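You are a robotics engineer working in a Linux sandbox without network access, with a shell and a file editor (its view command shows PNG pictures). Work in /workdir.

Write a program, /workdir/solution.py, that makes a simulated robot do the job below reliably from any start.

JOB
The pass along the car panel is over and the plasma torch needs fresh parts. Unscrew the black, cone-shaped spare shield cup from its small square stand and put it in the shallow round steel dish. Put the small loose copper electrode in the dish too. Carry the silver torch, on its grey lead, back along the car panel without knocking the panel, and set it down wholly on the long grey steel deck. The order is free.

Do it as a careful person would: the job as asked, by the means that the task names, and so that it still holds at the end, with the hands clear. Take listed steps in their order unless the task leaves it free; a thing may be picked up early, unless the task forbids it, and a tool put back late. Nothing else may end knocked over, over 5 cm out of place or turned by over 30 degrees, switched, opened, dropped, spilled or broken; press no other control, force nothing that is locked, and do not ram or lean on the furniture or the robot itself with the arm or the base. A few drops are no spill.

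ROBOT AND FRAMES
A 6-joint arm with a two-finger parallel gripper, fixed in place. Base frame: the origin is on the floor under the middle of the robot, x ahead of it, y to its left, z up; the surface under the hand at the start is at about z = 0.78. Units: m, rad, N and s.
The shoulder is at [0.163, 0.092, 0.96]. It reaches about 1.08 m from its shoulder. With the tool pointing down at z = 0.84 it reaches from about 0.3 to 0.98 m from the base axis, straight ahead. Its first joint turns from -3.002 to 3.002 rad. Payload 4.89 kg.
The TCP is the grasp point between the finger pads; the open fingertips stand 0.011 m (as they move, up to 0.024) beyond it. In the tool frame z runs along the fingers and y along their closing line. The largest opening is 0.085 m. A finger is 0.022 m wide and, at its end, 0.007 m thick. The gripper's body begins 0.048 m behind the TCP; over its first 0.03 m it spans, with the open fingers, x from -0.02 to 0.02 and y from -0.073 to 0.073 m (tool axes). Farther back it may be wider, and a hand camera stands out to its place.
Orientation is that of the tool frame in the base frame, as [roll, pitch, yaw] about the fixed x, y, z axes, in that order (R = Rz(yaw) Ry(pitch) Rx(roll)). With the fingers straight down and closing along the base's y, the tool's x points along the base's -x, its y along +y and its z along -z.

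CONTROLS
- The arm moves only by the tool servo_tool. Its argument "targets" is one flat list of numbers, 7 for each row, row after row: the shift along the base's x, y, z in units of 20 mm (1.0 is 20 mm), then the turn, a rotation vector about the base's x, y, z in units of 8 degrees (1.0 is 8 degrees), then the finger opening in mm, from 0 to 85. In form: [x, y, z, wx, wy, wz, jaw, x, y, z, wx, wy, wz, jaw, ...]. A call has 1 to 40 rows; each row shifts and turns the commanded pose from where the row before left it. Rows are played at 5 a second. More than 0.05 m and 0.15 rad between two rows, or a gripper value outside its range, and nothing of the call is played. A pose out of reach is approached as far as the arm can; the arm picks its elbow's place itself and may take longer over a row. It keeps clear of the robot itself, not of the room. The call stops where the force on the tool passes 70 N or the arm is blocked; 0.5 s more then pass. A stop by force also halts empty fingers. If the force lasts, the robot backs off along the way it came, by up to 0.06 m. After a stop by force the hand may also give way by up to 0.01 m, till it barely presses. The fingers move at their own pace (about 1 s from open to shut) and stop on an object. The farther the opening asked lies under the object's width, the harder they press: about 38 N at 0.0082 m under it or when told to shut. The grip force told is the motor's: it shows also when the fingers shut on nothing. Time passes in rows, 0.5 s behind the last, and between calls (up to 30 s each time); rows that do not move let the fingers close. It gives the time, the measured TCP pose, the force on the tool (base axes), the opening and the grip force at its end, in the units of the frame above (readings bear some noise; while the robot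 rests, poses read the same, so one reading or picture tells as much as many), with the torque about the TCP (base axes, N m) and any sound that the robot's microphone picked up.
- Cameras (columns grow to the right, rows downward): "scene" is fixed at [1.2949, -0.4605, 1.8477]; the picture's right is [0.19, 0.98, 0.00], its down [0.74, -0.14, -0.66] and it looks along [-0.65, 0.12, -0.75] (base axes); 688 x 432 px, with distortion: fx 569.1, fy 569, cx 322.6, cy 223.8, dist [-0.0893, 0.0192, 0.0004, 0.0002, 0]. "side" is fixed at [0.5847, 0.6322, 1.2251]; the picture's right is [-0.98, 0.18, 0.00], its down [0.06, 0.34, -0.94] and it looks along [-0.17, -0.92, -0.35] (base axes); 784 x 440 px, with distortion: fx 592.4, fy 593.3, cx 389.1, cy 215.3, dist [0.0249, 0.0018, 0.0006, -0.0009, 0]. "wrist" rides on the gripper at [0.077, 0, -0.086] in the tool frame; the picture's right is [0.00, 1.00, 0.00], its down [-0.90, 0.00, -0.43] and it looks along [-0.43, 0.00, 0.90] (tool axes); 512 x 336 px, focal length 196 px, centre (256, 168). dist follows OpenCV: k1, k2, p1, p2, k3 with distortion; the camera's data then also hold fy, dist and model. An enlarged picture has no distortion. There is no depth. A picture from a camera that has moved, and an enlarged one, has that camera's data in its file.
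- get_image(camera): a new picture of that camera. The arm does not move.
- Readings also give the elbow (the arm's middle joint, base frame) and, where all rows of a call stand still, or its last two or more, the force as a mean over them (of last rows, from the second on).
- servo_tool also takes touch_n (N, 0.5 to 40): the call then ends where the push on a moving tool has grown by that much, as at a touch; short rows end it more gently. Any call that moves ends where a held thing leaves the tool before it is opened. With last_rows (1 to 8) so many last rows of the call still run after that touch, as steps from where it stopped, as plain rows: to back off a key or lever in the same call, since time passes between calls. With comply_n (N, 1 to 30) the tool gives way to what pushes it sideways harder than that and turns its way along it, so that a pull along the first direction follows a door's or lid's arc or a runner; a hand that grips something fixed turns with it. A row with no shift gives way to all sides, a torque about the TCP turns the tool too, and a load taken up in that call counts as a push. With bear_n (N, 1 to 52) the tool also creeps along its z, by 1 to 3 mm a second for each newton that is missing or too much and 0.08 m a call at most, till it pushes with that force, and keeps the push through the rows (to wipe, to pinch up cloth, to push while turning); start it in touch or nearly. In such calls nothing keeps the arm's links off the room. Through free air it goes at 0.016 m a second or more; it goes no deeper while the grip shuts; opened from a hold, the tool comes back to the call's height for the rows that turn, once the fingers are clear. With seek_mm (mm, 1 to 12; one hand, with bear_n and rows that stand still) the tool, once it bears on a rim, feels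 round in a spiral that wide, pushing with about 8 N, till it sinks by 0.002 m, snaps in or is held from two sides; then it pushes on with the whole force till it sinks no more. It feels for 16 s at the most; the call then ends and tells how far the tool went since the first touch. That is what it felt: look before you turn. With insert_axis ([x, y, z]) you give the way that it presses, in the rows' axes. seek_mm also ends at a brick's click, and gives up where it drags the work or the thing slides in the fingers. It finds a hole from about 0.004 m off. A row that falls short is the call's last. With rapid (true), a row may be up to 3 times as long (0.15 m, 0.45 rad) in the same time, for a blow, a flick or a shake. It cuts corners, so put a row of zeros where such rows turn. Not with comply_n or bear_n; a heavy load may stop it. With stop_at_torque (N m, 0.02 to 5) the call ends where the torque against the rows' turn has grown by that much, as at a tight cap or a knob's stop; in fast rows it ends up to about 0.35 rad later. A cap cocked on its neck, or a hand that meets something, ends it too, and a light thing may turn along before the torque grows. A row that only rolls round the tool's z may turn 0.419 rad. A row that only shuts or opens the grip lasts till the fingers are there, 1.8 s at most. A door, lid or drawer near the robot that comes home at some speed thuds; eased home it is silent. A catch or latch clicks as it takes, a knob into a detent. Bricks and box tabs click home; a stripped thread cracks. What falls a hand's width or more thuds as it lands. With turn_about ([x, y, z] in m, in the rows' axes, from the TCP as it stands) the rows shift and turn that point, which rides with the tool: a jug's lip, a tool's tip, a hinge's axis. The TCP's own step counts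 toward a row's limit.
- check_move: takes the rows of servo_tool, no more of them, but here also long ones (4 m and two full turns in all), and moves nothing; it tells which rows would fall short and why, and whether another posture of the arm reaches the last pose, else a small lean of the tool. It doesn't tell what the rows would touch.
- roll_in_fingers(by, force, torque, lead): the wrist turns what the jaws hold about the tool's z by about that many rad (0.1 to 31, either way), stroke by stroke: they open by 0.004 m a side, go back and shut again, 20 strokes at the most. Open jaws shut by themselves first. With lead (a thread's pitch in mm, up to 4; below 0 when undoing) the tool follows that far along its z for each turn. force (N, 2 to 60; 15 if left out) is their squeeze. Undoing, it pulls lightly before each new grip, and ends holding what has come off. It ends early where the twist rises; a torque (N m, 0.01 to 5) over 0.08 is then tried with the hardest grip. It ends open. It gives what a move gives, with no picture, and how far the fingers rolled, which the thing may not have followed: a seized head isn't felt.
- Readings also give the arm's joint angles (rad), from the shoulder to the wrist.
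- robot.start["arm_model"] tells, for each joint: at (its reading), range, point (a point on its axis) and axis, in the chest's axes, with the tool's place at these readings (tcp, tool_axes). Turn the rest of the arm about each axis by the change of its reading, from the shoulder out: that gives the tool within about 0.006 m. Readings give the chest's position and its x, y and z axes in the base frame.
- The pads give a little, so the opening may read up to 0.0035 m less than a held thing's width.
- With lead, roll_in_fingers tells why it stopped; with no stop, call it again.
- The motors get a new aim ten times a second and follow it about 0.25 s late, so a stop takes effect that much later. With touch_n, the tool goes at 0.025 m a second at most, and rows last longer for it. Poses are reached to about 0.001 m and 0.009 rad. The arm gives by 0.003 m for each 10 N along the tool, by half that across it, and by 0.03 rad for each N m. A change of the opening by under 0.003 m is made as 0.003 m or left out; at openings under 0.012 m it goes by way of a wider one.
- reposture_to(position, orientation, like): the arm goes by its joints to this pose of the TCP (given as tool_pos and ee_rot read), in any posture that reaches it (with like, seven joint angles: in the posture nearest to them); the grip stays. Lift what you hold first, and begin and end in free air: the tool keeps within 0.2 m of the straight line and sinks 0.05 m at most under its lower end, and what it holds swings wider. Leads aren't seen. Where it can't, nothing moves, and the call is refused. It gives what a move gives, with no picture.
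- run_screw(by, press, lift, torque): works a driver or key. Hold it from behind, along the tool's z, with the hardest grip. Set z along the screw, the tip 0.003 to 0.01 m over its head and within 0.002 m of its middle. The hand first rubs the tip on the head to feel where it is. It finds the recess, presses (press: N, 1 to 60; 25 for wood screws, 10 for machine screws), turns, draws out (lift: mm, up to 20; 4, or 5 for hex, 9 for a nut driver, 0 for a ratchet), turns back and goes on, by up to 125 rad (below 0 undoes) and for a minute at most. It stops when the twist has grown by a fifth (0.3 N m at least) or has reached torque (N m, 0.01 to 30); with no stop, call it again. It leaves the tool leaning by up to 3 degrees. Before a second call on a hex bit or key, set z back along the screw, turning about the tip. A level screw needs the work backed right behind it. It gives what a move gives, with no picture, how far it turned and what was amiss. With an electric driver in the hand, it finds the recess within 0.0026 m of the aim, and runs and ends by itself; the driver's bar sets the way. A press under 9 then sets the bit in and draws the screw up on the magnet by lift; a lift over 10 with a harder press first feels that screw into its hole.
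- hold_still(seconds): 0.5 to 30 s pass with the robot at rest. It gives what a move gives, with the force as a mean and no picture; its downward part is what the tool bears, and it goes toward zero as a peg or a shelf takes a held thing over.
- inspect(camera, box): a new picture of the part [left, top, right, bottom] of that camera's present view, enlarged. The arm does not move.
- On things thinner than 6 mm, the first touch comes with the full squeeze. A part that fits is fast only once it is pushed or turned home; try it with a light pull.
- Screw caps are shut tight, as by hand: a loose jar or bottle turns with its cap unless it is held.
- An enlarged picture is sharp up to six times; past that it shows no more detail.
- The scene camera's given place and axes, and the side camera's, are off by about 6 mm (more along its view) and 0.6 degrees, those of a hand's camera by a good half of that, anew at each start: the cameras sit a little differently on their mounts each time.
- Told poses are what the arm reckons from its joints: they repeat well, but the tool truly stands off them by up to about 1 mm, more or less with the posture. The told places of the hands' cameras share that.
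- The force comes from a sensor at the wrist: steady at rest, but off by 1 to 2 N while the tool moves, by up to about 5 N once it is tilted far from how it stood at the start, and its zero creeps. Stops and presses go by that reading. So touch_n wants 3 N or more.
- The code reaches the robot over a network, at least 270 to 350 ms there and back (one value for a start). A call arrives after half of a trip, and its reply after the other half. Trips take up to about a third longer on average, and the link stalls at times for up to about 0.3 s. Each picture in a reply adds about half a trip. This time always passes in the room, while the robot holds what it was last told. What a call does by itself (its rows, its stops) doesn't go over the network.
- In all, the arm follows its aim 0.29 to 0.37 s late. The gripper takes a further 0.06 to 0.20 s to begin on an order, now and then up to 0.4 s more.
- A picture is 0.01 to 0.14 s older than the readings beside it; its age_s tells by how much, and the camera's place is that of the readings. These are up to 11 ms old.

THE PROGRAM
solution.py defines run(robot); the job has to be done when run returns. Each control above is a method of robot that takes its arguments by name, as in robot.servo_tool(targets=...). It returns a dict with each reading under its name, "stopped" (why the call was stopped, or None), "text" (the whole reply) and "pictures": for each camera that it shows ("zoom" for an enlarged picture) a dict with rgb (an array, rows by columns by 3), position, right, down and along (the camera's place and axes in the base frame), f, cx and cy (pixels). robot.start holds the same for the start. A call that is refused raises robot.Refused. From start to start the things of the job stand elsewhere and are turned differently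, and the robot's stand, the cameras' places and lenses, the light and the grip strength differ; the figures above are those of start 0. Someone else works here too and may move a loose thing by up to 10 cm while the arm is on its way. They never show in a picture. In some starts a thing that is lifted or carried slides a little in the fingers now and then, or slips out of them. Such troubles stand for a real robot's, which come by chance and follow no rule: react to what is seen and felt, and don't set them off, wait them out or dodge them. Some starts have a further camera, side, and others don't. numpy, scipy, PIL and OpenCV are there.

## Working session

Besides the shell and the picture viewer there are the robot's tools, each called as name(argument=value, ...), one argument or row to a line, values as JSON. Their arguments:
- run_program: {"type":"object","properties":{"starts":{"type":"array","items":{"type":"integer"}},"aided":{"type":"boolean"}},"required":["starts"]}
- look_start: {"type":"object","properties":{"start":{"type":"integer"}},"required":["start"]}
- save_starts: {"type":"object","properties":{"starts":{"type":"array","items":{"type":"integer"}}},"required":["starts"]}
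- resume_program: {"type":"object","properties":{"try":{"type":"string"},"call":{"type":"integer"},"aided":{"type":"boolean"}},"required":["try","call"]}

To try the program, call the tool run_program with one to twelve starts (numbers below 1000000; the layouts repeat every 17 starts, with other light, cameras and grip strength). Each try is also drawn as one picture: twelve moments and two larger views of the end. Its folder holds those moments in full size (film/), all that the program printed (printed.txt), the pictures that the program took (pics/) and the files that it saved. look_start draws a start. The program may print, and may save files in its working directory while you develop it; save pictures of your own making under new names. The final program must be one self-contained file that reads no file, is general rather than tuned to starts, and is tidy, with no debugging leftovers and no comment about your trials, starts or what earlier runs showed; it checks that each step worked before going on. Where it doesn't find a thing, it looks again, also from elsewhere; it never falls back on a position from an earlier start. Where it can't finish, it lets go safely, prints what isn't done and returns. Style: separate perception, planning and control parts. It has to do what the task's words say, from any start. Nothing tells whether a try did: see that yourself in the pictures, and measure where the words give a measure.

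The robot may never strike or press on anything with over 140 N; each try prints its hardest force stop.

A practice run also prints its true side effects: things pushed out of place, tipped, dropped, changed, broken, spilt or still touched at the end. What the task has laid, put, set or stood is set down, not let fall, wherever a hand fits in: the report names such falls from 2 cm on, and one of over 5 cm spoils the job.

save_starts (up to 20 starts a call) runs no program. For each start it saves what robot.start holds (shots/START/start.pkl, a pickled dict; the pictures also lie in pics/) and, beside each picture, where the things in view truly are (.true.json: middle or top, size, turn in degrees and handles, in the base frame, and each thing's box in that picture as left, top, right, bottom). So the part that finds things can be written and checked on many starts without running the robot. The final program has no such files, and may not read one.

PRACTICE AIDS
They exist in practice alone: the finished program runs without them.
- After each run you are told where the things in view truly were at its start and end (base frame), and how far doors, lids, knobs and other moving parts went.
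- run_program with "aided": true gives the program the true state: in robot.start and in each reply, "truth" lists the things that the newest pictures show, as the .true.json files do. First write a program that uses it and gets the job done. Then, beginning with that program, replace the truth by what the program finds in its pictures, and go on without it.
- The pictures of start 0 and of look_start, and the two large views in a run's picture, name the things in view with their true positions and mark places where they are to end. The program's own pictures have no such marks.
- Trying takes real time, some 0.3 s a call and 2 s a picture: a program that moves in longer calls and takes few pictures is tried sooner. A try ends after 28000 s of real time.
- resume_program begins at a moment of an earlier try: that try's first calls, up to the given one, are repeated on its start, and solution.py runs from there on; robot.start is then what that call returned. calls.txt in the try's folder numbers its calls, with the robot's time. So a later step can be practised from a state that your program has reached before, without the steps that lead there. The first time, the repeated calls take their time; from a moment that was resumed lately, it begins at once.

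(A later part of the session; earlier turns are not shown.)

```bash
cd /workdir && cat src/a_head.py src/g_plan.py src/h_arm.py
```

```text
"""Unscrew the spare shield cup, put it and the electrode in the dish, and bring the torch to the deck."""
import itertools
from dataclasses import dataclass
from functools import cached_property

import cv2
import numpy as np
from scipy.optimize import minimize
from scipy.spatial.transform import Rotation

# ---------------------------------------------------------------------------------------------
# Shapes of the things and of the hand (m)
# ---------------------------------------------------------------------------------------------
UP = np.array([0.0, 0.0, 1.0])
DECK_Z, DECK_WIDTH, DECK_LENGTH = 0.78, 0.39, 0.9  # the length is that of the part in use
DISH_RIM_R, DISH_RIM_Z = 0.074, DECK_Z + 0.04
DISH_FLOOR_R, DISH_FLOOR_Z, DISH_FOOT_R = 0.0635, DECK_Z + 0.013, 0.055
STAND_SIDE, STAND_TOP_Z, STAND_PEG_R, STAND_PEG_Z = 0.07, DECK_Z + 0.022, 0.02, DECK_Z + 0.034
CUP_R, CUP_SKIRT, CUP_NECK, CUP_HEIGHT = 0.025, 0.02, 0.064, 0.075
CUP_NECK_R, CUP_TIP_R = 0.0088, 0.0043
ELECTRODE_R, ELECTRODE_LENGTH = 0.006, 0.024
# The torch is measured from the middle of the grip block on its post, forward along its barrel.
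BLOCK_LENGTH, BLOCK_WIDTH, BLOCK_TOP_Z = 0.044, 0.036, DECK_Z + 0.182
POST_LENGTH, POST_WIDTH = 0.031, 0.022
TORCH_R, BARREL_R, BARREL_Z = 0.0295, 0.023, DECK_Z + 0.029
TORCH_REAR, SILVER_REAR, SILVER_FRONT, TORCH_NOSE = -0.09, -0.017, 0.102, 0.171
FINGER_WIDTH, FINGERTIP, PALM = 0.022, 0.024, 0.048


class Setback(Exception):
    """A step did not work; the text tells what was seen or felt."""


class NoRoom(Setback):
    """No pose of the hand fits."""


class Missing(Setback):
    """A thing was looked for everywhere and not seen."""


class Collision(Exception):
    """The hand ran into something where the way was thought free."""


def direction(angle):
    """Level unit vector at this angle from the base's x."""
    return np.array([np.cos(angle), np.sin(angle), 0.0])


def unit(vector):
    return vector / np.linalg.norm(vector)


def bearing(vector):
    return float(np.arctan2(vector[1], vector[0]))


def wrap(angle, period=2 * np.pi):
    return (angle + period / 2) % period - period / 2


def at_height(point, z):
    return np.array([point[0], point[1], z])


def level_distance(a, b):
    return float(np.hypot(a[0] - b[0], a[1] - b[1]))




# ---------------------------------------------------------------------------------------------
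# Planning. The hand points down; its heading is the way from the fingers to the camera.
# ---------------------------------------------------------------------------------------------
HOVER_Z, SURVEY_Z = DECK_Z + 0.14, DECK_Z + 0.36
ELECTRODE_JAW, CUP_JAW, TORCH_JAW, OPEN_JAW = 0.04, 0.072, 0.07, 0.085
ELECTRODE_HANG, CUP_HANG = FINGERTIP + 0.0015, 0.0305
WIDE_JAW_LIFT = np.array([0, 0, 0, 0.006])  # off the obstacles' tops: fingers that stand wide apart reach less far down
TORCH_GRIP_Z, TORCH_LOW, TORCH_HIGH = BLOCK_TOP_Z - 0.02, 0.018, 0.056


@dataclass
class Pose:
    """A lean tips the fingers toward the heading; they still close along a level line."""
    position: np.ndarray
    heading: float
    lean: float = 0.0

    @property
    def rotation(self):
        ahead = direction(self.heading)
        upright = Rotation.from_matrix(np.column_stack([ahead, np.cross(-UP, ahead), -UP]))
        return upright * Rotation.from_rotvec([0, self.lean, 0])

    def at(self, z):
        return Pose(at_height(self.position, z), self.heading, self.lean)


class Reach:
    """Where the arm can put the hand, from its model."""

    def __init__(self, start):
        model = start["arm_model"]
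        points, axes, tcp = np.array(model["point"]), np.array(model["axis"]), np.array(model["tcp"])
        links = np.diff(points[[1, 3, 4]], axis=0)
        self.pivot = np.array(start["chest position"]) + points[0]
        self.length = np.linalg.norm(np.cross(links, axes[1]), axis=1).sum() - 0.005
        self.sideways = (tcp - points[0]) @ axes[1]
        self.wrist_link, self.hand_length = np.abs(axes[5:7] @ (tcp - points[5]))
        self.roll_range = model["range"][-1][1]

    def inward(self, point):
        """The heading at which the last joint is in the middle of its range."""
        offset = point - self.pivot
        return bearing(offset) - np.arcsin(self.sideways / max(np.hypot(*offset[:2]), 0.2)) + np.pi

    def inner_heading(self, point, heading):
        """This heading or its opposite, whichever the wrist takes more easily there."""
        return self.inward(point) + wrap(heading - self.inward(point), np.pi)

    def spare_roll(self, pose):
        """How much further the last joint could safely turn at this pose."""
        return self.roll_range - 0.15 - abs(wrap(pose.heading - self.inward(pose.position)))

    def ceiling(self, pose):
        """The highest level to which this pose can be raised."""
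        fingers = pose.rotation.apply(UP)
        wrist = pose.position - self.hand_length * fingers
        outward = -direction(self.inward(wrist))
        link = np.cross(fingers, np.cross(UP, outward))
        forearm_end = wrist - self.wrist_link * link / np.linalg.norm(link) - self.pivot
        room = self.length ** 2 - (forearm_end @ outward) ** 2
        return pose.position[2] - forearm_end[2] + np.sqrt(room) if room > 0 else -np.inf

    def drawn_in(self, point):
        """The point, moved level toward the robot until the upright hand reaches it."""
        step = 0.004 * direction(bearing(self.pivot - point))
        while self.ceiling(Pose(point, 0.0)) < point[2] and level_distance(point, self.pivot) > 0.4:
            point = point + step
        return point

    def allows(self, pose):
        return self.spare_roll(pose) > 0 and self.ceiling(pose) > pose.position[2] + 0.08


def clearance(pose, jaw, obstacles):
    """The least level distance from the hand to an obstacle that reaches up to it."""
    # Fingers, their links, the body and the camera: from and to along the heading, half width, underside.
    parts = ((-FINGER_WIDTH / 2, FINGER_WIDTH / 2, jaw / 2 + 0.01, -FINGERTIP),
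             (-0.02, 0.024, jaw / 2 + 0.03, 0.015), (-0.04, 0.04, 0.073, PALM), (0.0, 0.11, 0.045, 0.06))
    offsets = obstacles[:, :2] - pose.position[:2]
    x, y = offsets @ direction(pose.heading)[:2], offsets @ direction(pose.heading + np.pi / 2)[:2]
    least, sine = 1.0, np.sin(pose.lean)
    for rear, front, half, underside in parts:
        along = x - np.clip(x, rear - (underside + 0.03) * sine, front - underside * sine)
        gaps = np.hypot(along, y - np.clip(y, -half, half)) - obstacles[:, 2]
        lowest = pose.position[2] + underside * np.cos(pose.lean) + rear * sine
        least = gaps[obstacles[:, 3] > lowest - 0.003].min(initial=least)
    return float(least)


def gaps_to_line(start, end, obstacles):
    line, offsets = (end - start)[:2], obstacles[:, :2] - start[:2]
    nearest = np.clip(offsets @ line / (line @ line + 1e-12), 0, 1)[:, None] * line
    return np.linalg.norm(offsets - nearest, axis=1) - obstacles[:, 2]


def travel_height(start, end, hang, obstacles):
    """The lowest TCP height at which the hand, however turned, and what hangs under it pass over everything."""
    gaps = gaps_to_line(start, end, obstacles)
    undersides = np.select([gaps < 0.05, gaps < 0.085, gaps < 0.13], [-hang, 0.015, 0.06], 1.0)
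    return float(np.max(obstacles[:, 3] - undersides, initial=DISH_RIM_Z + hang)) + 0.013


def plan_carry(start, end, hang, obstacles, deck):
    """The next point to make for and the height to keep: round tall things rather than over them."""
    def height(via):
        return max(travel_height(start, via, hang, obstacles), travel_height(via, end, hang, obstacles))

    sideways = direction(bearing(end - start) + np.pi / 2)
    detours = [start + share * (end - start) + offset * sideways
               for share in (0.2, 0.4, 0.6, 0.8) for offset in np.arange(-0.135, 0.14, 0.03)]
    best = min([end] + [via for via in detours if deck.margin(via) > 0.07],
               key=lambda via: height(via) + 0.2 * (level_distance(start, via) + level_distance(via, end)))
    return best, height(best)


def best_pose(choices, jaw, obstacles, reach, least_room=-0.008):
    """Of (pose, cost) pairs, the cheapest that the arm reaches and that leaves room round the hand."""
    rated = [(cost - 400 * min(room, 0.012) - 3000 * min(room, 0) - 0.2 * reach.spare_roll(pose), pose)
             for pose, cost in choices for room in [clearance(pose, jaw, obstacles)]
             if room > least_room and reach.allows(pose)]
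    if not rated:
        raise NoRoom("the place is out of reach, or there is no room for the hand")
    return min(rated, key=lambda choice: choice[0])[1]


def plan_electrode_grasp(scene, reach, like=None):
    """Where the open fingers come down for the electrode, within a quarter turn of a pose `like` it.

    That is upright and across its middle; leaning if it lies far off; ahead of it if a neighbour is too close.
    """
    piece, choices = scene.electrode, []
    stances = ([(0, 0, 0)] + [(0, ahead, 3 + 80 * ahead) for ahead in (0.012, 0.024, 0.036)]
               + [(lean, -0.01 * np.sin(lean), 3 + 6 * lean) for lean in (0.3, 0.45, 0.6)])
    skews = np.radians([*range(-50, 51, 10), 90])
    for half, skew, (lean, ahead, cost) in itertools.product((0, np.pi), skews, stances):
        heading = piece.angle + half + skew
        z = piece.centre[2] - ELECTRODE_R + ELECTRODE_HANG * np.cos(lean) + FINGER_WIDTH / 2 * np.sin(lean)
        if like is None or abs(wrap(heading - like.heading)) < np.pi / 2:
            choices.append((Pose(at_height(piece.centre + ahead * direction(heading), z), heading, lean),
                            cost + min(3 * abs(skew) + 4 * skew ** 2, 7)))
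    return best_pose(choices, ELECTRODE_JAW, scene.obstacles("electrode"), reach)


def cup_grasps(scene, cup):
    """Poses, with their costs, that close the fingers across the cup's skirt, however it rests."""
    lowest = max(scene.floor(cup.centre) + FINGERTIP + 0.002, cup.point(CUP_HEIGHT)[2] - CUP_HEIGHT + CUP_HANG)
    if cup.upright:
        return [(Pose(cup.point(0.016), heading).at(lowest), 0.0) for heading in np.radians(np.arange(0, 360, 15))]
    choices, stances = [], ((0.016, 0.0, 0), (0.024, 0.0, 3), (0.008, 0.0, 3), (0.008, 0.016, 6))
    for half, aside, (along, rise, cost) in itertools.product((0, np.pi), (0.0, -0.006, 0.006), stances):
        point = cup.point(along) + aside * cup.across[0]
        choices.append((Pose(point, bearing(cup.axis) + half).at(max(lowest, point[2] + rise)),
                        cost + half / 3 + 500 * abs(aside)))
    return choices


def plan_cup_grasp(scene, reach):
    return best_pose(cup_grasps(scene, scene.cup), CUP_JAW, scene.obstacles("cup") - WIDE_JAW_LIFT, reach,
                     -0.006 if scene.cup.upright else -0.002)


@dataclass
class Nudge:
    """The shut fingertips start here and shift; they push the cup or roll it by its top, to about `result`."""
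    start: Pose
    shift: np.ndarray
    rolls: bool
    result: Cup


def cup_nudges(cup, reach):
    """Pushes along the lying cup's axis, on the lip of its mouth or on its cone, and rolls to either side."""
    forward = direction(bearing(cup.axis))
    heading = reach.inner_heading(cup.centre, bearing(cup.across[0]))
    pushes = ((cup.ridge(0.0) - 0.008 * UP, forward, (0.03, 0.05, 0.07)),
              (cup.ridge(0.04), -forward, (0.03, 0.05, 0.07)), (cup.ridge(0.022), -forward, (0.02,)))
    for touch, way, lengths in pushes:
        for length in lengths:
            yield Nudge(Pose(touch - 0.02 * way + FINGERTIP * UP, heading), (length + 0.013) * way, False,
                        Cup(cup.mouth + length * way, cup.axis))
    for sign in (1, -1):
        way, axis = sign * cup.across[0], Rotation.from_rotvec(-0.25 * sign * UP).apply(cup.axis)
        yield Nudge(Pose(cup.ridge(0.017) - 0.007 * way + FINGERTIP * UP, heading), 0.036 * way, True,
                    Cup(cup.mouth + 0.021 * way, axis))


def plan_cup_nudge(scene, reach):
    """The nudge that best makes room for a grasp without shoving the cup into its neighbours."""
    cup, obstacles = scene.cup, scene.obstacles("cup")
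    solids = np.vstack([scene.obstacles("cup", "dish"), (*scene.dish.centre[:2], DISH_RIM_R - 0.003, DISH_RIM_Z)])

    def shove(result, along, radius):
        now, on_way = (gaps_to_line(cup.point(along), end.point(along), solids) - radius for end in (cup, result))
        return (np.minimum(now, 0) - np.minimum(on_way, 0)).max()

    def cost(nudge):
        result = nudge.result
        room = max(clearance(pose, CUP_JAW, obstacles - WIDE_JAW_LIFT) for pose, _ in cup_grasps(scene, result))
        return (2 * max(shove(result, *ring) for ring in Cup.BODY) - min(room, 0.008)
                + 0.05 * np.linalg.norm(nudge.shift) + 0.5 * max(0.0, 0.05 - scene.deck.margin(result.centre)))

    def feasible(nudge):
        poses = [Pose(nudge.start.position + share * nudge.shift, nudge.start.heading) for share in (0, 0.3, 0.6, 1)]
        return all(reach.allows(pose) and clearance(pose, 0.0, obstacles) > 0 for pose in poses)

    nudges = list(filter(feasible, cup_nudges(cup, reach)))
    if not nudges:
        raise NoRoom("there is no room to get at the cup")
    return min(nudges, key=cost)


def plan_drop(scene, name, hang, jaw, ahead, heading, reach):
    """Where the TCP sets the named thing down in the dish; the thing's middle lies `ahead` of the TCP.

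    It goes behind the dish's middle, so that the camera sees the dish, and away from the other part.
    """
    other = scene.cup if name == "electrode" else scene.electrode
    offsets = (0.036,) if name == "electrode" else (0.026, 0.017, 0.008)
    choices = []
    for angle, offset in itertools.product(heading + np.radians(np.arange(0, 360, 15)), offsets):
        middle = scene.dish.centre - offset * direction(angle)
        cost = abs(wrap(angle - heading)) / 3 + 100 * abs(offset - 0.017)
        if scene.in_dish(other):
            cost -= 300 * min(level_distance(middle, other.centre), 0.05 if name == "cup" else 1.0)
        choices.append((Pose(at_height(middle - ahead * direction(angle), DISH_FLOOR_Z + hang), angle), cost))
    return best_pose(choices, jaw, scene.obstacles(name), reach)


@dataclass
class TorchRoute:
    """The way from the pass line to the deck. Its points hold the torch's lift as their z."""
    forward: np.ndarray
    heading: float
    points: list

    def ahead_of(self, point):
        """The points still to come from here, the first of them straight above."""
        progress = [p @ self.forward for p in self.points]
        lift = np.interp(point @ self.forward, progress, [p[2] for p in self.points])
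        rest = [p for p, s in zip(self.points[:-1], progress) if s > point @ self.forward + 0.01]
        return [at_height(point, lift)] + rest + self.points[-1:]


def plan_torch_route(scene):
    """Low along the panel and a little off it till the nose is at the deck, then up and over to a free lane."""
    deck, torch = scene.deck, scene.torch
    forward = deck.across * np.sign((deck.end - torch.centre) @ deck.across)
    line = float((torch.centre - deck.end) @ deck.along)
    start = float((torch.centre - deck.end) @ forward)
    edge, rest = -DECK_WIDTH / 2, -(TORCH_REAR + TORCH_NOSE) / 2 + 0.015

    def point(along, ahead, lift=0.0):
        return at_height(deck.end + along * deck.along + ahead * forward, lift)

    def cost(lane):
        obstacles = scene.obstacles("torch")
        room = min(gaps_to_line(point(lane, rest), point(lane, rest + TORCH_NOSE), obstacles).min(initial=1.0),
                   gaps_to_line(point(lane - 0.02, edge), point(lane, rest), obstacles).min(initial=1.0))
        return abs(lane - line - 0.09) - 20 * min(room, TORCH_R + 0.025)

    lane = min(line + np.arange(-0.05, 0.2, 0.01), key=cost)
    clear = line - 0.03
    return TorchRoute(forward, torch.angle, [
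        point(clear, start + 0.05, TORCH_LOW),
        point(clear, (start + edge - TORCH_NOSE) / 2, TORCH_LOW),
        point(clear, edge - TORCH_NOSE - 0.02, TORCH_LOW),
        point(clear, edge - TORCH_NOSE + 0.01, TORCH_HIGH),
        point((clear + lane) / 2, edge - 0.05, TORCH_HIGH),
        point(lane, rest - 0.085, TORCH_HIGH),
        point(lane, rest, TORCH_HIGH)])


# ---------------------------------------------------------------------------------------------
# Control: the arm
# ---------------------------------------------------------------------------------------------
class Arm:
    ROWS_PER_SECOND, SHIFT_UNIT, TURN_UNIT = 5, 0.02, np.radians(8)
    GIVE = 0.0004  # m along the tool for each N

    def __init__(self, robot):
        self.robot, self.reading = robot, robot.start
        self.jaw = min(self.gap, OPEN_JAW)
        self.weightless = self.upward_force
        self.reach = Reach(robot.start)
        picture, inverse = robot.start["pictures"]["wrist"], self.rotation.inv()
        self.camera = dict(picture, position=inverse.apply(picture["position"] - self.position),
                           **{axis: inverse.apply(picture[axis]) for axis in ("right", "down", "along")})

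    @property
    def position(self):
        return np.array(self.reading["tool_pos"])

    @property
    def rotation(self):
        return Rotation.from_euler("xyz", self.reading["ee_rot"])

    @property
    def heading(self):
        return bearing(self.rotation.apply([1, 0, 0]))

    @property
    def pose(self):
        lean = float(np.arcsin(self.rotation.apply([1, 0, 0])[2]))
        return Pose(self.position, self.heading, lean if abs(lean) > 0.08 else 0.0)

    @property
    def gap(self):
        return self.reading["finger_gap"]

    @property
    def upward_force(self):
        return self.reading.get("mean force", self.reading["ft_force"])[2]

    def play(self, steps, **options):
        """Play (shift, turn) rows with the present jaw; returns why they were stopped, if they were."""
        rows = [[*np.divide(shift, self.SHIFT_UNIT), *np.divide(turn, self.TURN_UNIT), 1000 * self.jaw]
                for shift, turn in steps]
        for first in range(0, len(rows), 40):
            self.reading = self.robot.servo_tool(targets=np.ravel(rows[first:first + 40]).tolist(), **options)
            if self.reading["stopped"]:
                break
        return self.reading["stopped"]

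    def wait(self, rows=2, **options):
        return self.play([(np.zeros(3), np.zeros(3))] * rows, **options)

    def try_move(self, goal, speed=0.14, **options):
        """Go straight there, turning the way that the last joint allows; returns why it stopped short, if it did."""
        start, inward = self.pose, self.reach.inward
        first, last = (inward(p.position) + wrap(p.heading - inward(p.position)) for p in (start, goal))
        shift = goal.position - start.position
        count = int(np.ceil(max(np.linalg.norm(shift) * self.ROWS_PER_SECOND / speed,
                                (abs(last - first) + abs(goal.lean - start.lean)) / 0.13, 1)))
        angles = np.linspace([first, start.lean], [last, goal.lean], count + 1)[1:]
        turns = [self.rotation] + [Pose(goal.position, *pair).rotation for pair in angles]
        return self.play([(shift / count, (b * a.inv()).as_rotvec()) for a, b in zip(turns, turns[1:])], **options)

    def move(self, goal, **options):
        stopped = self.try_move(goal, **options)
        if stopped or np.linalg.norm(self.position - goal.position) > 0.012:
            trouble = Collision if "passed its limit" in (stopped or "") else Setback
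            raise trouble(f"the hand {stopped or 'fell short of its goal'}")

    def move_z(self, z, **options):
        self.move(self.pose.at(z), **options)

    def rise_to(self, z, **options):
        """Go up to z at least and stand the hand upright, drawing it in where the arm is too short for that."""
        straight = min(z, self.reach.ceiling(self.pose))
        if self.position[2] < straight - 0.003:
            self.move_z(straight, **options)
        place = self.reach.drawn_in(at_height(self.position, max(z, self.position[2])))
        if np.linalg.norm(place - self.position) > 0.005 or self.pose.lean > 0:
            self.move(Pose(place, self.heading), **options)

    def lower_to_touch(self, z, force):
        """Go down slowly, to z at the lowest; tells whether something was touched."""
        stopped = self.try_move(self.pose.at(z), speed=0.015, touch_n=force)
        return bool(stopped) and self.position[2] > z + 0.001

    def set_jaw(self, opening):
        self.jaw = opening
        self.wait(3)

    def twist(self, angle, press):
        """Turn anticlockwise about the fingers while bearing down, and take the load off again."""
        free = self.upward_force
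        self.wait(8, bear_n=press)
        count = int(np.ceil(angle / np.radians(16)))
        stopped = self.play([(np.zeros(3), angle / count * UP)] * count, bear_n=press)
        self.ease_to(free)
        return stopped

    def ease_to(self, force):
        """Creep up or down until the upward force on the tool is about this."""
        for _ in range(5):
            excess = self.upward_force - force
            if abs(excess) < 1.5:
                break
            self.play([(excess * self.GIVE / 2 * UP, np.zeros(3))] * 2 + [(np.zeros(3), np.zeros(3))] * 2)

    def _hand(self):
        """What the fingers, and a thing in them, hide of the wrist view."""
        if self.jaw > 0:
            return 0.09, 0.50, 2.8 * self.gap
        return (0.08, -0.13, 0.22) if self.gap > 0.025 else (0.06, 0.06, 0.24)

    def look(self, masked=True):
        return View(self.robot.get_image(camera="wrist")["pictures"]["wrist"], self._hand() if masked else None)

    def look_closely(self, point, half):
        """An enlarged wrist picture that reaches `half` to each side of the point."""
        camera, local = self.camera, self.rotation.inv().apply(point - self.position) - self.camera["position"]
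        depth = local @ camera["along"]
        middle = camera["f"] * np.array([local @ camera["right"], local @ camera["down"]]) / depth
        size = np.array(camera["rgb"].shape[1::-1])
        reach = np.clip(camera["f"] * half / depth, 30, size[1] / 2) * size / size[1]
        middle = np.clip(middle + [camera["cx"], camera["cy"]], reach, size - reach)
        box = [int(value) for value in (*(middle - reach), *(middle + reach))]
        return View(self.robot.inspect(camera="wrist", box=box)["pictures"]["zoom"], self._hand())
```

```bash
cd /workdir && cat src/e_parts.py src/f_scene.py
```

```text
# ---------------------------------------------------------------------------------------------
# Perception: the cup and the electrode
# ---------------------------------------------------------------------------------------------
@dataclass
class Cup:
    mouth: np.ndarray
    axis: np.ndarray
    score: float = 0.0
    propped: bool = False

    BODY = ((0.0, CUP_R), (CUP_SKIRT, CUP_R), (CUP_NECK, CUP_NECK_R))
    TIP = ((CUP_NECK, CUP_NECK_R), (CUP_HEIGHT, CUP_TIP_R))

    @classmethod
    def lying(cls, centre, angle, floor):
        """On its cone's side, with the tip toward `angle`."""
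        slant = np.arctan2(CUP_R - CUP_NECK_R, CUP_NECK - CUP_SKIRT)
        axis = np.cos(slant) * direction(angle) - np.sin(slant) * UP
        return cls(at_height(centre, floor + CUP_R * np.cos(slant)) - CUP_SKIRT * axis, axis)

    @property
    def upright(self):
        return self.axis[2] > 0.9

    @property
    def centre(self):
        return self.mouth + 0.4 * CUP_HEIGHT * self.axis

    def point(self, along):
        return self.mouth + along * self.axis

    def ridge(self, along):
        """The highest point of the lying cup's section this far from its mouth."""
        return self.point(along) + np.interp(along, *zip(*self.BODY)) * self.across[1]

    @property
    def across(self):
        """Two unit vectors square to the axis and to each other."""
        level = direction(bearing(self.axis) + np.pi / 2)
        return np.array([level, np.cross(self.axis, level)])

    def silhouette(self, view, profile):
        """The convex outline, in pixels, of rings of the cup given by height and radius."""
        turns = np.linspace(0, 2 * np.pi, 40, endpoint=False)
        ring = np.column_stack([np.cos(turns), np.sin(turns)]) @ self.across
        points = np.concatenate([self.mouth + height * self.axis + radius * ring for height, radius in profile])
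        return cv2.convexHull(view.project(points)[0].astype(np.float32))[:, 0]


def edge_contrast(view, image, polygon, blur):
    """At the visible points all round a convex polygon: the image just outside less the image just inside."""
    closed = np.vstack([polygon, polygon[:1]])
    run = np.concatenate([[0], np.cumsum(np.linalg.norm(np.diff(closed, axis=0), axis=1))])
    marks = np.linspace(0, run[-1], 60, endpoint=False)
    points = np.stack([np.interp(marks, run, closed[:, i]) for i in (0, 1)], 1)
    tangents = np.roll(points, -1, 0) - np.roll(points, 1, 0)
    normals = tangents[:, ::-1] * [1, -1] / (np.linalg.norm(tangents, axis=1, keepdims=True) + 1e-9)
    values = sample(image, points + np.array([0.33, 0.67, 1.0, -0.33, -0.67, -1.0])[:, None, None] * blur * normals)
    return (values[:3].mean(0) - values[3:].mean(0))[view.shows(points)]


def cup_score(views, cup, blur):
    """Up to 1: a dark cone against lighter ground, and a copper tip."""
    body, tip = [], []
    for view in views:
        if view.project(cup.centre)[1]:
            pixels = max(2.0, blur / view.pixel_size(cup.centre))
            body.extend(np.tanh(edge_contrast(view, view.light, cup.silhouette(view, Cup.BODY), pixels) / 0.5))
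            tip.extend(-edge_contrast(view, view.copper, cup.silhouette(view, Cup.TIP), pixels))
    return (0.65 * np.sum(body) + 0.35 * np.sum(tip)) / max(len(body), 20 + 25 * len(views))


def fit_cup(views, moved, size, blur):
    """Of the cups that `moved` makes from `size` lengths, the one that fits the views best."""
    fit = minimize(lambda x: -cup_score(views, moved(x * blur), blur), np.zeros(size), method="Nelder-Mead",
                   options={"initial_simplex": np.vstack([np.zeros(size), np.eye(size)]), "xatol": 0.03, "fatol": 1})
    best = moved(fit.x * blur)
    best.score = -fit.fun
    return best


def settle_cup(views, cup, floor, blur):
    """The cup, moved (and turned, if it lies) on its floor to where it fits the views best."""
    def moved(x):
        if cup.upright:
            return Cup(at_height(cup.mouth + [x[0], x[1], 0], floor(cup.centre)), UP)
        place = cup.mouth + CUP_SKIRT * cup.axis + [x[0], x[1], 0]
        return Cup.lying(place, bearing(cup.axis) + 30 * x[2], floor(cup.centre))

    return fit_cup(views, moved, 2 if cup.upright else 3, blur)


def tilt_cup(views, cup, blur):
    """The cup, moved and tilted in any way to where it fits the views best."""
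    def moved(x):
        axis = unit(cup.axis + 30 * x[3:] @ cup.across)
        return Cup(cup.mouth + x[:3] + CUP_SKIRT * (cup.axis - axis), axis, propped=True)

    return fit_cup(views, moved, 5, blur)


def darkness(view, deck, grid):
    """From 0 to 1 for each pixel: how much darker it is than the deck."""
    grey, seen = view.plan(view.grey, grid, DECK_Z)
    on_deck = grey[seen & (deck.margin(grid.points(DECK_Z)) > 0)]
    return np.clip(1 - view.grey / np.percentile(on_deck if on_deck.size > 50 else view.grey, 65), 0, 1)


def spots(views, images, grid, z, size, allowed, least):
    """Up to five places at the height z where the views' images, blurred by `size`, are highest."""
    plans, seen = zip(*(view.plan(image, grid, z) for view, image in zip(views, images)))
    mean = np.sum(np.multiply(plans, seen), 0) / np.maximum(np.sum(seen, 0), 1)
    mean = allowed * cv2.GaussianBlur(mean, (0, 0), size / grid.step)
    peaks = np.argwhere((mean == cv2.dilate(mean, np.ones((7, 7), np.uint8))) & (mean > least))
    return [grid.point(column, row) for row, column in sorted(peaks, key=lambda p: -mean[tuple(p)])[:5]]


def swing_cup(views, pivot, along, floor):
    """The lying cup that fits best with the point this far along it from its skirt at `pivot`."""
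    cups = [Cup.lying(pivot - along * direction(a), a, floor(pivot)) for a in np.radians(np.arange(0, 360, 12))]
    return max(cups, key=lambda cup: cup_score(views, cup, 0.006))


def is_black(views, dark, cup):
    """Whether the views, with their pictures of darkness, find the cup's body black."""
    values = []
    for view, image in zip(views, dark):
        polygon = cup.silhouette(view, Cup.BODY)
        pixels = polygon.mean(0) + np.array([0.2, 0.5, 0.8])[:, None, None] * (polygon - polygon.mean(0))
        values.extend(sample(image, pixels)[view.shows(pixels)])
    return bool(values) and np.median(values) > 0.48


def find_cup(views, deck, near, reach, floor, loose):
    """The cup, standing or, if it is loose, lying on the height that `floor` gives for its place; or None."""
    grid = Grid(near, reach + 0.05, 0.004)
    distance, margin = np.hypot(*np.meshgrid(grid.xs, grid.ys)), deck.margin(grid.points(DECK_Z))
    on_deck, beside = (distance < reach) & (margin > 0.01), (distance < reach + 0.04) & (margin > -0.11)
    dark, copper = [darkness(view, deck, grid) for view in views], [view.copper for view in views]
    guesses = [Cup(at_height(spot, floor(spot)), UP)
               for spot in spots(views, dark, grid, DECK_Z + 0.03, 0.008, on_deck, 0.3)]
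    if loose:
        guesses += [swing_cup(views, spot, 0.006, floor)
                    for spot in spots(views, dark, grid, DECK_Z + 0.025, 0.016, on_deck, 0.25)]
        guesses += [swing_cup(views, spot, 0.046, floor)
                    for spot in spots(views, copper, grid, DECK_Z + 0.012, 0.003, beside, 0.05)]
    cups = [settle_cup(views, settle_cup(views, cup, floor, 0.008 if cup.upright else 0.006), floor, 0.002)
            for cup in guesses]
    if loose:
        cups = [cup for cup in cups if is_black(views, dark, cup)
                and deck.margin(cup.centre) > (0.0 if cup.upright else -0.08)]
    return max((cup for cup in cups if cup.score > 0.3), key=lambda cup: cup.score, default=None)


def flat_cup(views, guess, floor):
    """The mean of what two views make of the cup that rests flat near the guess, or None if they disagree."""
    first, second = (settle_cup([view], settle_cup([view], guess, floor, 0.006), floor, 0.002) for view in views)
    if (min(first.score, second.score) < 0.15 or first.axis @ second.axis < 0.9
            or level_distance(first.centre, second.centre) > 0.025):
        return None
    return Cup((first.mouth + second.mouth) / 2, unit(first.axis + second.axis), (first.score + second.score) / 2)


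def propped_cup(views, guess):
    """The cup near the guess, in whatever attitude fits all views best."""
    if guess.upright:
        starts = itertools.product(np.radians([0, 90, 180, 270]), (-0.9, 1.2), (0.005,))
    else:
        starts = itertools.product([bearing(guess.axis)], (-0.9, -0.35, 0.15, 0.6), (0.0, 0.02))
    fits = []
    for angle, rise, lift in starts:
        axis = np.cos(rise) * direction(angle) + np.sin(rise) * UP
        fits.append(tilt_cup(views, Cup(guess.centre + lift * UP - 0.4 * CUP_HEIGHT * axis, axis), 0.008))
    fits = [tilt_cup(views, tilt_cup(views, cup, 0.004), 0.002) for cup in sorted(fits, key=lambda c: -c.score)[:2]]
    return max(fits, key=lambda cup: cup.score)


def copper_pieces(view, floor_behind, cups):
    """Copper patches of about the electrode's size, apart from the copper of these (cup, margin) pairs."""
    mask = (view.copper > 0.35).astype(np.uint8)
    for cup, margin in cups:
        if (cup.centre - view.position) @ view.axes[2] > CUP_HEIGHT:
            wider = ((CUP_NECK - 0.6 * margin, CUP_NECK_R + margin), (CUP_HEIGHT + 0.6 * margin, CUP_TIP_R + margin))
            for profile in (wider, Cup.BODY):
                cv2.fillConvexPoly(mask, np.round(cup.silhouette(view, profile)).astype(np.int32), 0)
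    bridge = int(np.clip(0.005 * view.focal[0] / (view.position[2] - DECK_Z), 2, 30)) | 1
    mask = cv2.morphologyEx(mask, cv2.MORPH_CLOSE, np.ones((bridge, bridge), np.uint8))
    pieces = []
    for contour in cv2.findContours(mask, cv2.RETR_EXTERNAL, cv2.CHAIN_APPROX_SIMPLE)[0]:
        corners = (contour + np.array([[0.5, 0.5], [0.5, -0.5], [-0.5, 0.5], [-0.5, -0.5]])).reshape(-1, 2)
        hull = cv2.convexHull(corners.astype(np.float32))[:, 0]
        floor = floor_behind(view, hull.mean(0))
        if floor is None or cv2.contourArea(hull) < 5 or not view.shows(hull.mean(0)):
            continue
        z = floor + ELECTRODE_R
        shape = cv2.moments((view.on_level(hull, z)[:, :2] * 1000).astype(np.float32))
        size = shape["m00"] / (2e6 * ELECTRODE_R * ELECTRODE_LENGTH)
        if 0.15 < size < 2.5:
            centre = np.array([shape["m10"] / shape["m00"] / 1000, shape["m01"] / shape["m00"] / 1000, z])
            angle = np.arctan2(2 * shape["mu11"], shape["mu20"] - shape["mu02"]) / 2
            pieces.append(Sighting(centre, float(angle), min(size, 1 / size)))
    return pieces


def find_electrode(views, pieces):
    """Of (view, copper piece) pairs, the piece that the views agree on, as the nearest view shows it."""
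    best = None
    for _, piece in pieces:
        alike = {view: other for view, other in pieces if level_distance(piece.centre, other.centre) < 0.02}
        witnesses = sum(bool(view.project(piece.centre)[1]) for view in views)
        score = sum(other.score for other in alike.values()) / max(witnesses, (len(views) + 1) / 2)
        if best is None or score > best.score:
            nearest = alike[min(alike, key=lambda view: view.pixel_size(piece.centre) / alike[view].score)]
            best = Sighting(nearest.centre, nearest.angle, score)
    return best


# ---------------------------------------------------------------------------------------------
# Perception: what is known of the things
# ---------------------------------------------------------------------------------------------
class Scene:
    """The latest sighting of each thing. The see_ methods update one and tell whether it was seen."""

    def __init__(self, deck):
        self.deck = deck
        self.dish = self.stand = self.cup = self.electrode = self.torch = None
        self.cup_screwed_on = True
        self.clutter = np.zeros((0, 4))

    def floor(self, point):
        """The height on which a thing rests at this place."""
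        if self.dish and level_distance(point, self.dish.centre) < DISH_RIM_R:
            return DISH_FLOOR_Z
        if self.stand and level_distance(point, self.stand.centre) < STAND_SIDE / 2:
            return STAND_TOP_Z
        return DECK_Z

    def _floor_behind(self, view, pixel):
        """The height on which a small thing seen at this pixel rests; None where the dish's wall mirrors it."""
        def within(thing, radius, z):
            return bool(thing) and level_distance(view.on_level(pixel, z)[0], thing.centre) < radius

        if within(self.dish, DISH_RIM_R, DISH_RIM_Z):
            return DISH_FLOOR_Z if within(self.dish, DISH_FLOOR_R + 0.002, DISH_FLOOR_Z + ELECTRODE_R) else None
        if within(self.dish, DISH_FOOT_R, DECK_Z + ELECTRODE_R):
            return None
        return STAND_TOP_Z if within(self.stand, STAND_SIDE / 2 - 0.005, STAND_TOP_Z + ELECTRODE_R) else DECK_Z

    def _find_cup(self, views, near, reach):
        if self.cup_screwed_on:
            return find_cup(views, self.deck, near, reach, lambda point: STAND_TOP_Z, loose=False)
        cups = [find_cup([view], self.deck, near, reach, self.floor, loose=True) for view in views]
        cups = [cup for cup in cups if cup and (reach < 0.1 or cup.score > 0.38)
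                and not (self.torch and level_distance(cup.centre, self._torch_cup().centre) < 0.04)]
        return max(cups, key=lambda cup: cup.score, default=None)

    def _torch_cup(self):
        """The torch's own shield cup, which looks just like the spare one."""
        axis = direction(self.torch.angle)
        return Cup(at_height(self.torch.centre + (TORCH_NOSE - CUP_HEIGHT) * axis, BARREL_Z), axis)

    def _area(self, thing, reach):
        if thing is None or reach is None:
            return self.deck.point(DECK_LENGTH / 2, 0), DECK_LENGTH / 2 + 0.05
        return thing.centre, reach

    def _keep(self, name, sighting):
        if sighting is not None:
            setattr(self, name, sighting)
        return sighting is not None

    def see_dish(self, views, reach=None):
        dish = find_dish(views, self.deck, *self._area(self.dish, reach))
        if dish and self.in_dish(self.electrode):
            self.electrode.centre += dish.centre - self.dish.centre
        return self._keep("dish", dish)

    def see_stand(self, views, reach):
        return self._keep("stand", find_stand(views, self.stand.centre, reach))

    def see_cup(self, views, reach=None):
        seen = self._keep("cup", self._find_cup(views, *self._area(self.cup, reach)))
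        if seen and self.cup_screwed_on:
            self.stand = find_stand(views, self.cup.centre, 0.012) or Sighting(self.cup.centre, self.deck.angle, 0.0)
        return seen

    def pin_cup(self, views):
        """See the cup in two close views from opposite sides, so that the error of the camera's mount cancels."""
        guesses = [self.cup]
        for view in views:
            if self.see_cup([view], 0.06):
                guesses.append(self.cup)
        if self.cup_screwed_on:
            fits = [flat_cup(views, self.cup, lambda point: STAND_TOP_Z)]
        else:
            self.see_dish(views, 0.015)
            self.see_stand(views, 0.03)
            fits = [fit for guess in guesses for fit in (flat_cup(views, guess, self.floor), propped_cup(views, guess))]
        self.cup = max((cup for cup in fits if cup and cup.score > 0.28),
                       key=lambda cup: cup.score - 0.06 * cup.propped, default=None)
        return self.cup is not None

    def cup_has_moved(self, view):
        """Whether the cup that stood flat is now seen standing elsewhere."""
        cup = self.cup.upright and not self.cup.propped and self._find_cup([view], self.cup.centre, 0.05)
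        return bool(cup) and cup.upright and level_distance(cup.centre, self.cup.centre) > 0.018

    def see_electrode(self, views, reach=None):
        cups = ([(self.cup, 0.007)] if self.cup else []) + ([(self._torch_cup(), 0.02)] if self.torch else [])
        near, reach = self._area(self.electrode, reach)
        pieces = [(view, piece) for view in views for piece in copper_pieces(view, self._floor_behind, cups)
                  if level_distance(piece.centre, near) < reach and self.deck.margin(piece.centre) > -0.01]
        return self._keep("electrode", find_electrode(views, pieces))

    def see_torch(self, views, near, reach):
        return self._keep("torch", find_torch(views, near, reach))

    def see_clutter(self, views):
        things = ((self.dish, DISH_RIM_R + 0.018), (self.stand, STAND_SIDE), (self.electrode, ELECTRODE_LENGTH))
        self.clutter = find_clutter(views, self.deck, [(*thing.centre[:2], r) for thing, r in things if thing])

    def cup_on_stand(self):
        return self.cup_screwed_on or self.cup.upright and level_distance(self.cup.centre, self.stand.centre) < 0.012

    def in_dish(self, thing):
        return (bool(thing and self.dish) and thing.centre[2] > DISH_FLOOR_Z
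                and level_distance(thing.centre, self.dish.centre) < DISH_FLOOR_R + 0.003)

    def cup_placed(self):
        """Whether the cup rests in the dish, and not on its rim."""
        return (self.in_dish(self.cup) and not self.cup_screwed_on
                and level_distance(self.cup.centre, self.dish.centre) < DISH_FLOOR_R - 0.008)

    def electrode_placed(self):
        """Whether the electrode lies in the dish, and not where the cup still has to go."""
        return self.in_dish(self.electrode) and (
            self.cup_placed() or level_distance(self.electrode.centre, self.dish.centre) > 0.022)

    def torch_points(self):
        """Points along the torch's barrel, from its rear to its nose."""
        return self.torch.centre + np.linspace(TORCH_REAR, TORCH_NOSE, 12)[:, None] * direction(self.torch.angle)

    def torch_on_deck(self):
        half_widths = np.linspace(TORCH_R, 0.01, 12)
        return bool(self.torch) and bool(np.all(self.deck.margin(self.torch_points()) > half_widths))

    def obstacles(self, *without):
        """Discs (x, y, radius, top) over the things, apart from the named ones."""
        def known(name):
            return None if name in without else getattr(self, name)

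        discs = []
        if known("dish"):
            rim = [self.dish.centre + (DISH_RIM_R - 0.003) * direction(a) for a in np.radians(np.arange(0, 360, 6))]
            discs += [(*point[:2], 0.005, DISH_RIM_Z + 0.002) for point in rim]
        if known("stand"):
            plate = Grid(self.stand.centre, 0.4 * STAND_SIDE, 0.2 * STAND_SIDE, self.stand.angle).points(0.0)
            discs += [(*point[:2], 0.009, STAND_TOP_Z) for point in plate.reshape(-1, 3)]
            discs.append((*self.stand.centre[:2], STAND_PEG_R, STAND_PEG_Z))
        if known("cup"):
            for height, radius in ((CUP_SKIRT, CUP_R), (0.042, 0.02), (CUP_HEIGHT, 0.012)):
                point = self.cup.point(height)
                discs.append((*point[:2], radius, point[2] + (0 if self.cup.upright else radius)))
        if known("electrode"):
            discs.append((*self.electrode.centre[:2], ELECTRODE_LENGTH / 2, self.electrode.centre[2] + ELECTRODE_R))
        if known("torch"):
            discs += [(*point[:2], TORCH_R, BARREL_Z + TORCH_R) for point in self.torch_points()]
            discs.append((*(self.torch.centre + 0.015 * direction(self.torch.angle))[:2], 0.042, BLOCK_TOP_Z))
        return np.vstack([self.clutter, np.reshape(discs, (-1, 4))])
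```

```bash
cd /workdir && tail -40 runs/032_start10/log.txt | cut -c1-240
```

```text
  File "solution.py", line 1567, in take_cup
    grasp = plan_cup_grasp(scene, self.arm.reach)
  File "solution.py", line 1765, in g
    t=_time.process_time(); r=f(*a,**k); _log(' ',f.__name__,_desc(r,key),f'{_time.process_time()-t:.1f}s'); return r
                              ~^^^^^^^^
  File "solution.py", line 974, in plan_cup_grasp
    return best_pose(cup_grasps(scene, scene.cup), CUP_JAW, scene.obstacles("cup") - WIDE_JAW_LIFT, reach,
                     -0.006 if scene.cup.upright else -0.002)
  File "solution.py", line 938, in best_pose
    raise NoRoom("the place is out of reach, or there is no room for the hand")
<run_path>.NoRoom: the place is out of reach, or there is no room for the hand

During handling of the above exception, another exception occurred:

Traceback (most recent call last):
  File "solution.py", line 1777, in run
    try: _run(_Robot(robot))
         ~~~~^^^^^^^^^^^^^^^
  File "solution.py", line 1804, in _cdrop
    job.make_sure_of_dish(); load=job.take_cup()
                                  ~~~~~~~~~~~~^^
  File "solution.py", line 1574, in take_cup
    self.nudge_cup()
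    ~~~~~~~~~~~~~~^^
  File "solution.py", line 1771, in g
    _log(f.__name__,*[x for x in a if isinstance(x,str)]); return f(s,*a,**k)
                                                                  ~^^^^^^^^^^
  File "solution.py", line 1554, in nudge_cup
    arm.rise_to(HOVER_Z, speed=0.05)
    ~~~~~~~~~~~^^^^^^^^^^^^^^^^^^^^^
  File "solution.py", line 1167, in rise_to
    self.move_z(straight, **options)
    ~~~~~~~~~~~^^^^^^^^^^^^^^^^^^^^^
  File "solution.py", line 1161, in move_z
    self.move(self.pose.at(z), **options)
    ~~~~~~~~~^^^^^^^^^^^^^^^^^^^^^^^^^^^^
  File "solution.py", line 1158, in move
    raise trouble(f"the hand {stopped or 'fell short of its goal'}")
<run_path>.Collision: the hand stopped in row 3: the force on the tool passed its limit at 70 N (the readings are from after the stop); the commanded pose is now the measured one
```

```bash
cd /workdir && grep -n "DROPPED 2" runs/032_start10/log.txt | head; awk '/DROPPED 2/{f=1} f' runs/032_start10/log.txt | grep -v '^  File\|^    ' | head -70 | cut -c1-260; ls runs/032_start10 | tail -20
```

```text
171: 251.6 DROPPED 2 from 0.922 lying cup (0.190,0.157,0.7970) y-108.0 t109 dish (0.129,0.221,0.8010) y134.0 t0 stand (0.240,0.102,0.7970) y136.0 t0
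 251.6 DROPPED 2 from 0.922 lying cup (0.190,0.157,0.7970) y-108.0 t109 dish (0.129,0.221,0.8010) y134.0 t0 stand (0.240,0.102,0.7970) y136.0 t0
 251.6 search dish
 251.6    pic 26 get_image
 251.6   find_dish (0.128,0.218,0.0000) a0 s0.61 err3.4 [true (0.129,0.221,0.8010) y134.0 t0] 0.1s
 251.6 locate_cup
 251.6 search cup
 251.6    pic 27 get_image
 251.6   find_cup (0.186,0.149,0.8000) lying12 s0.52 err9.3 [true (0.190,0.157,0.7970) y-108.0 t109] 0.5s
 258.4    . 18  (0.187,0.150,1.0003) h-177 [0.0, -0.2, -0.3] tz 0.02 gap 0.0851 0.1 
 259.9    . 3  (0.185,0.148,0.9202) h-177 [-0.1, -0.2, 0.3] tz 0.03 gap 0.0851 0.0 
 259.9    pic 28 inspect
 266.4    . 25  (0.186,0.148,0.9198) h3 [0.3, 0.1, 0.3] tz 0.02 gap 0.0851 0.0 
 266.4    pic 29 inspect
 266.4   find_cup (0.188,0.155,0.8000) lying9 s0.37 err3.2 [true (0.190,0.157,0.7970) y-108.0 t109] 0.3s
 266.4   find_cup (0.183,0.151,0.8000) lying11 s0.48 err9.0 [true (0.190,0.157,0.7970) y-108.0 t109] 0.3s
 266.4   find_dish (0.129,0.221,0.0000) a0 s0.56 err0.1 [true (0.129,0.221,0.8010) y134.0 t0] 0.0s
 266.4   find_stand (0.242,0.104,0.0000) a46 s0.72 err2.4 [true (0.240,0.102,0.7970) y136.0 t0] 0.0s
 266.4   flat_cup (0.187,0.153,0.8000) lying13 s0.43 err5.5 [true (0.190,0.157,0.7970) y-108.0 t109] 0.1s
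 266.4   propped_cup (0.186,0.154,0.8060) lying9 s0.36 err4.9 [true (0.190,0.157,0.7970) y-108.0 t109] 1.0s
 266.4   flat_cup (0.186,0.153,0.8000) lying10 s0.42 err5.7 [true (0.190,0.157,0.7970) y-108.0 t109] 0.1s
 266.4   propped_cup (0.186,0.154,0.8061) lying9 s0.36 err4.9 [true (0.190,0.157,0.7970) y-108.0 t109] 1.1s
 266.4   flat_cup (0.186,0.153,0.8000) lying10 s0.42 err5.7 [true (0.190,0.157,0.7970) y-108.0 t109] 0.1s
 266.4   propped_cup (0.186,0.150,0.7987) lying14 s0.36 err7.8 [true (0.190,0.157,0.7970) y-108.0 t109] 1.2s
 272.5    . 3  (0.186,0.148,0.9198) h3 [0.1, 0.04, 0.35] tz 0.02 gap 0.0851 0.0 
 273.9    . 2  (0.186,0.148,0.9500) h3 [-0.5, -0.1, -1.2] tz -0.01 gap 0.0851 0.1 
 275.5    . 3  (0.186,0.148,0.9498) h3 [-0.45, -0.18, -0.86] tz -0.02 gap 0.0851 0.0 
 275.5 nudge_cup
 275.5   plan_cup_nudge cone 0.033 (0.198,0.170,0.8495) -> (0.180,0.142,0.7974) 0.0s
 279.3    . 14  (0.198,0.170,0.9501) h104 [-0.6, -0.2, 0.3] tz 0.0 gap 0.0851 0.1 
 280.7    . 2  (0.197,0.171,0.9200) h103 [-0.2, -0.3, 0.4] tz 0.04 gap 0.0851 0.0 
 283.4    . 3  (0.197,0.170,0.9202) h103 [-0.15, -0.3, 0.29] tz 0.04 gap 0.0 29.6 
 286.7    . 3 {'touch_n': 4} (0.198,0.170,0.8613) h103 [-0.3, 0.2, 0.4] tz 0.03 gap 0.0 29.0 
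 288.1    . 1 {'touch_n': 4} (0.198,0.171,0.8491) h103 [0.1, 0.0, 0.1] tz 0.03 gap 0.0 29.2 
 290.6    . 2 {'touch_n': 6} (0.183,0.145,0.8521) h103 [0.1, 0.0, 2.7] tz 0.01 gap 0.0 28.7 ["stopped in row 2: the force on the tool changed by as much as was asked; the commanded pose now lies on the row's line, as far alo"]
 293.0    . 7  (0.182,0.145,0.9171) h103 [-0.1, -0.6, -0.4] tz -0.01 gap 0.0 29.3 
 295.8    . 3  (0.182,0.145,0.9172) h103 [-0.07, -0.26, -0.4] tz -0.01 gap 0.0851 0.0 
 295.8 locate_cup
 299.0    . 11  (0.177,0.135,0.9176) h-178 [0.2, 0.0, 0.2] tz -0.01 gap 0.0851 0.2 
 299.0    pic 30 inspect
 305.5    . 25  (0.177,0.135,0.9177) h2 [0.2, 0.2, 0.3] tz 0.02 gap 0.0851 0.0 
 305.5    pic 31 inspect
 305.5   find_cup (0.189,0.155,0.8000) lying12 s0.37 err3.6 [true (0.190,0.159,0.7970) y-97.0 t108] 0.3s
 305.5   find_cup (0.182,0.152,0.8000) lying13 s0.53 err9.6 [true (0.190,0.159,0.7970) y-97.0 t108] 0.2s
 305.5   find_dish (0.126,0.221,0.0000) a0 s0.54 err2.2 [true (0.129,0.221,0.8010) y134.0 t0] 0.0s
 305.5   find_stand (0.241,0.103,0.0000) a46 s0.70 err1.0 [true (0.240,0.102,0.7970) y136.0 t0] 0.0s
 305.5   flat_cup (0.185,0.154,0.8000) lying12 s0.45 err6.3 [true (0.190,0.159,0.7970) y-97.0 t108] 0.1s
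 305.5   propped_cup (0.185,0.155,0.8070) lying16 s0.36 err5.8 [true (0.190,0.159,0.7970) y-97.0 t108] 1.4s
 305.5   flat_cup (0.187,0.153,0.8000) lying15 s0.46 err6.3 [true (0.190,0.159,0.7970) y-97.0 t108] 0.1s
 305.5   propped_cup (0.185,0.155,0.8071) lying16 s0.36 err5.9 [true (0.190,0.159,0.7970) y-97.0 t108] 1.4s
 305.5   flat_cup (0.185,0.154,0.8000) lying13 s0.45 err6.4 [true (0.190,0.159,0.7970) y-97.0 t108] 0.1s
 305.5   propped_cup (0.184,0.153,0.8091) lying13 s0.38 err7.7 [true (0.190,0.159,0.7970) y-97.0 t108] 1.3s
 317.1    . 25  (0.188,0.153,0.9174) h-176 [-0.5, -0.2, -0.1] tz 0.02 gap 0.0851 0.1 
 317.1    pic 32 inspect
 323.6    . 25  (0.187,0.153,0.9173) h3 [-0.2, 0.0, -0.2] tz 0.0 gap 0.0851 0.1 
 323.6    pic 33 inspect
 323.6   find_cup (0.188,0.156,0.8000) lying11 s0.36 err3.4 [true (0.190,0.159,0.7970) y-97.0 t108] 0.3s
 323.6   find_cup (0.183,0.153,0.8000) lying13 s0.49 err9.0 [true (0.190,0.159,0.7970) y-97.0 t108] 0.3s
 323.6   find_dish (0.129,0.221,0.0000) a0 s0.54 err0.1 [true (0.129,0.221,0.8010) y134.0 t0] 0.0s
 323.6   find_stand (0.242,0.104,0.0000) a46 s0.72 err2.4 [true (0.240,0.102,0.7970) y136.0 t0] 0.0s
 323.6   flat_cup (0.185,0.154,0.8000) lying11 s0.42 err6.1 [true (0.190,0.159,0.7970) y-97.0 t108] 0.1s
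 323.6   propped_cup (0.186,0.155,0.8066) lying12 s0.36 err5.3 [true (0.190,0.159,0.7970) y-97.0 t108] 1.2s
 323.6   flat_cup (0.187,0.153,0.8000) lying15 s0.44 err6.0 [true (0.190,0.159,0.7970) y-97.0 t108] 0.1s
 323.6   propped_cup (0.186,0.155,0.8065) lying12 s0.36 err5.2 [true (0.190,0.159,0.7970) y-97.0 t108] 1.2s
 323.6   flat_cup (0.187,0.153,0.8000) lying15 s0.44 err6.0 [true (0.190,0.159,0.7970) y-97.0 t108] 0.1s
 323.6   propped_cup (0.186,0.155,0.8066) lying12 s0.36 err5.2 [true (0.190,0.159,0.7970) y-97.0 t108] 1.1s
 330.2    . 3  (0.187,0.153,0.9173) h3 [-0.31, -0.02, -0.15] tz 0.01 gap 0.0851 0.1 
 331.5    . 2  (0.187,0.153,0.9470) h3 [-0.1, 0.0, -0.3] tz 0.01 gap 0.0851 0.0 
 333.1    . 3  (0.187,0.153,0.9470) h3 [-0.03, -0.12, -0.61] tz 0.0 gap 0.0851 0.2 
 333.1 nudge_cup
 333.1   plan_cup_nudge cone 0.033 (0.197,0.171,0.8495) -> (0.181,0.142,0.7974) 0.0s
27_p.pkl
28_p.pkl
29_p.pkl
30_p.pkl
31_p.pkl
32_p.pkl
33_p.pkl
34_p.pkl
35_p.pkl
36_p.pkl
37_p.pkl
38_p.pkl
39_p.pkl
calls.txt
film
film.png
log.txt
pics
printed.txt
solution.py
```

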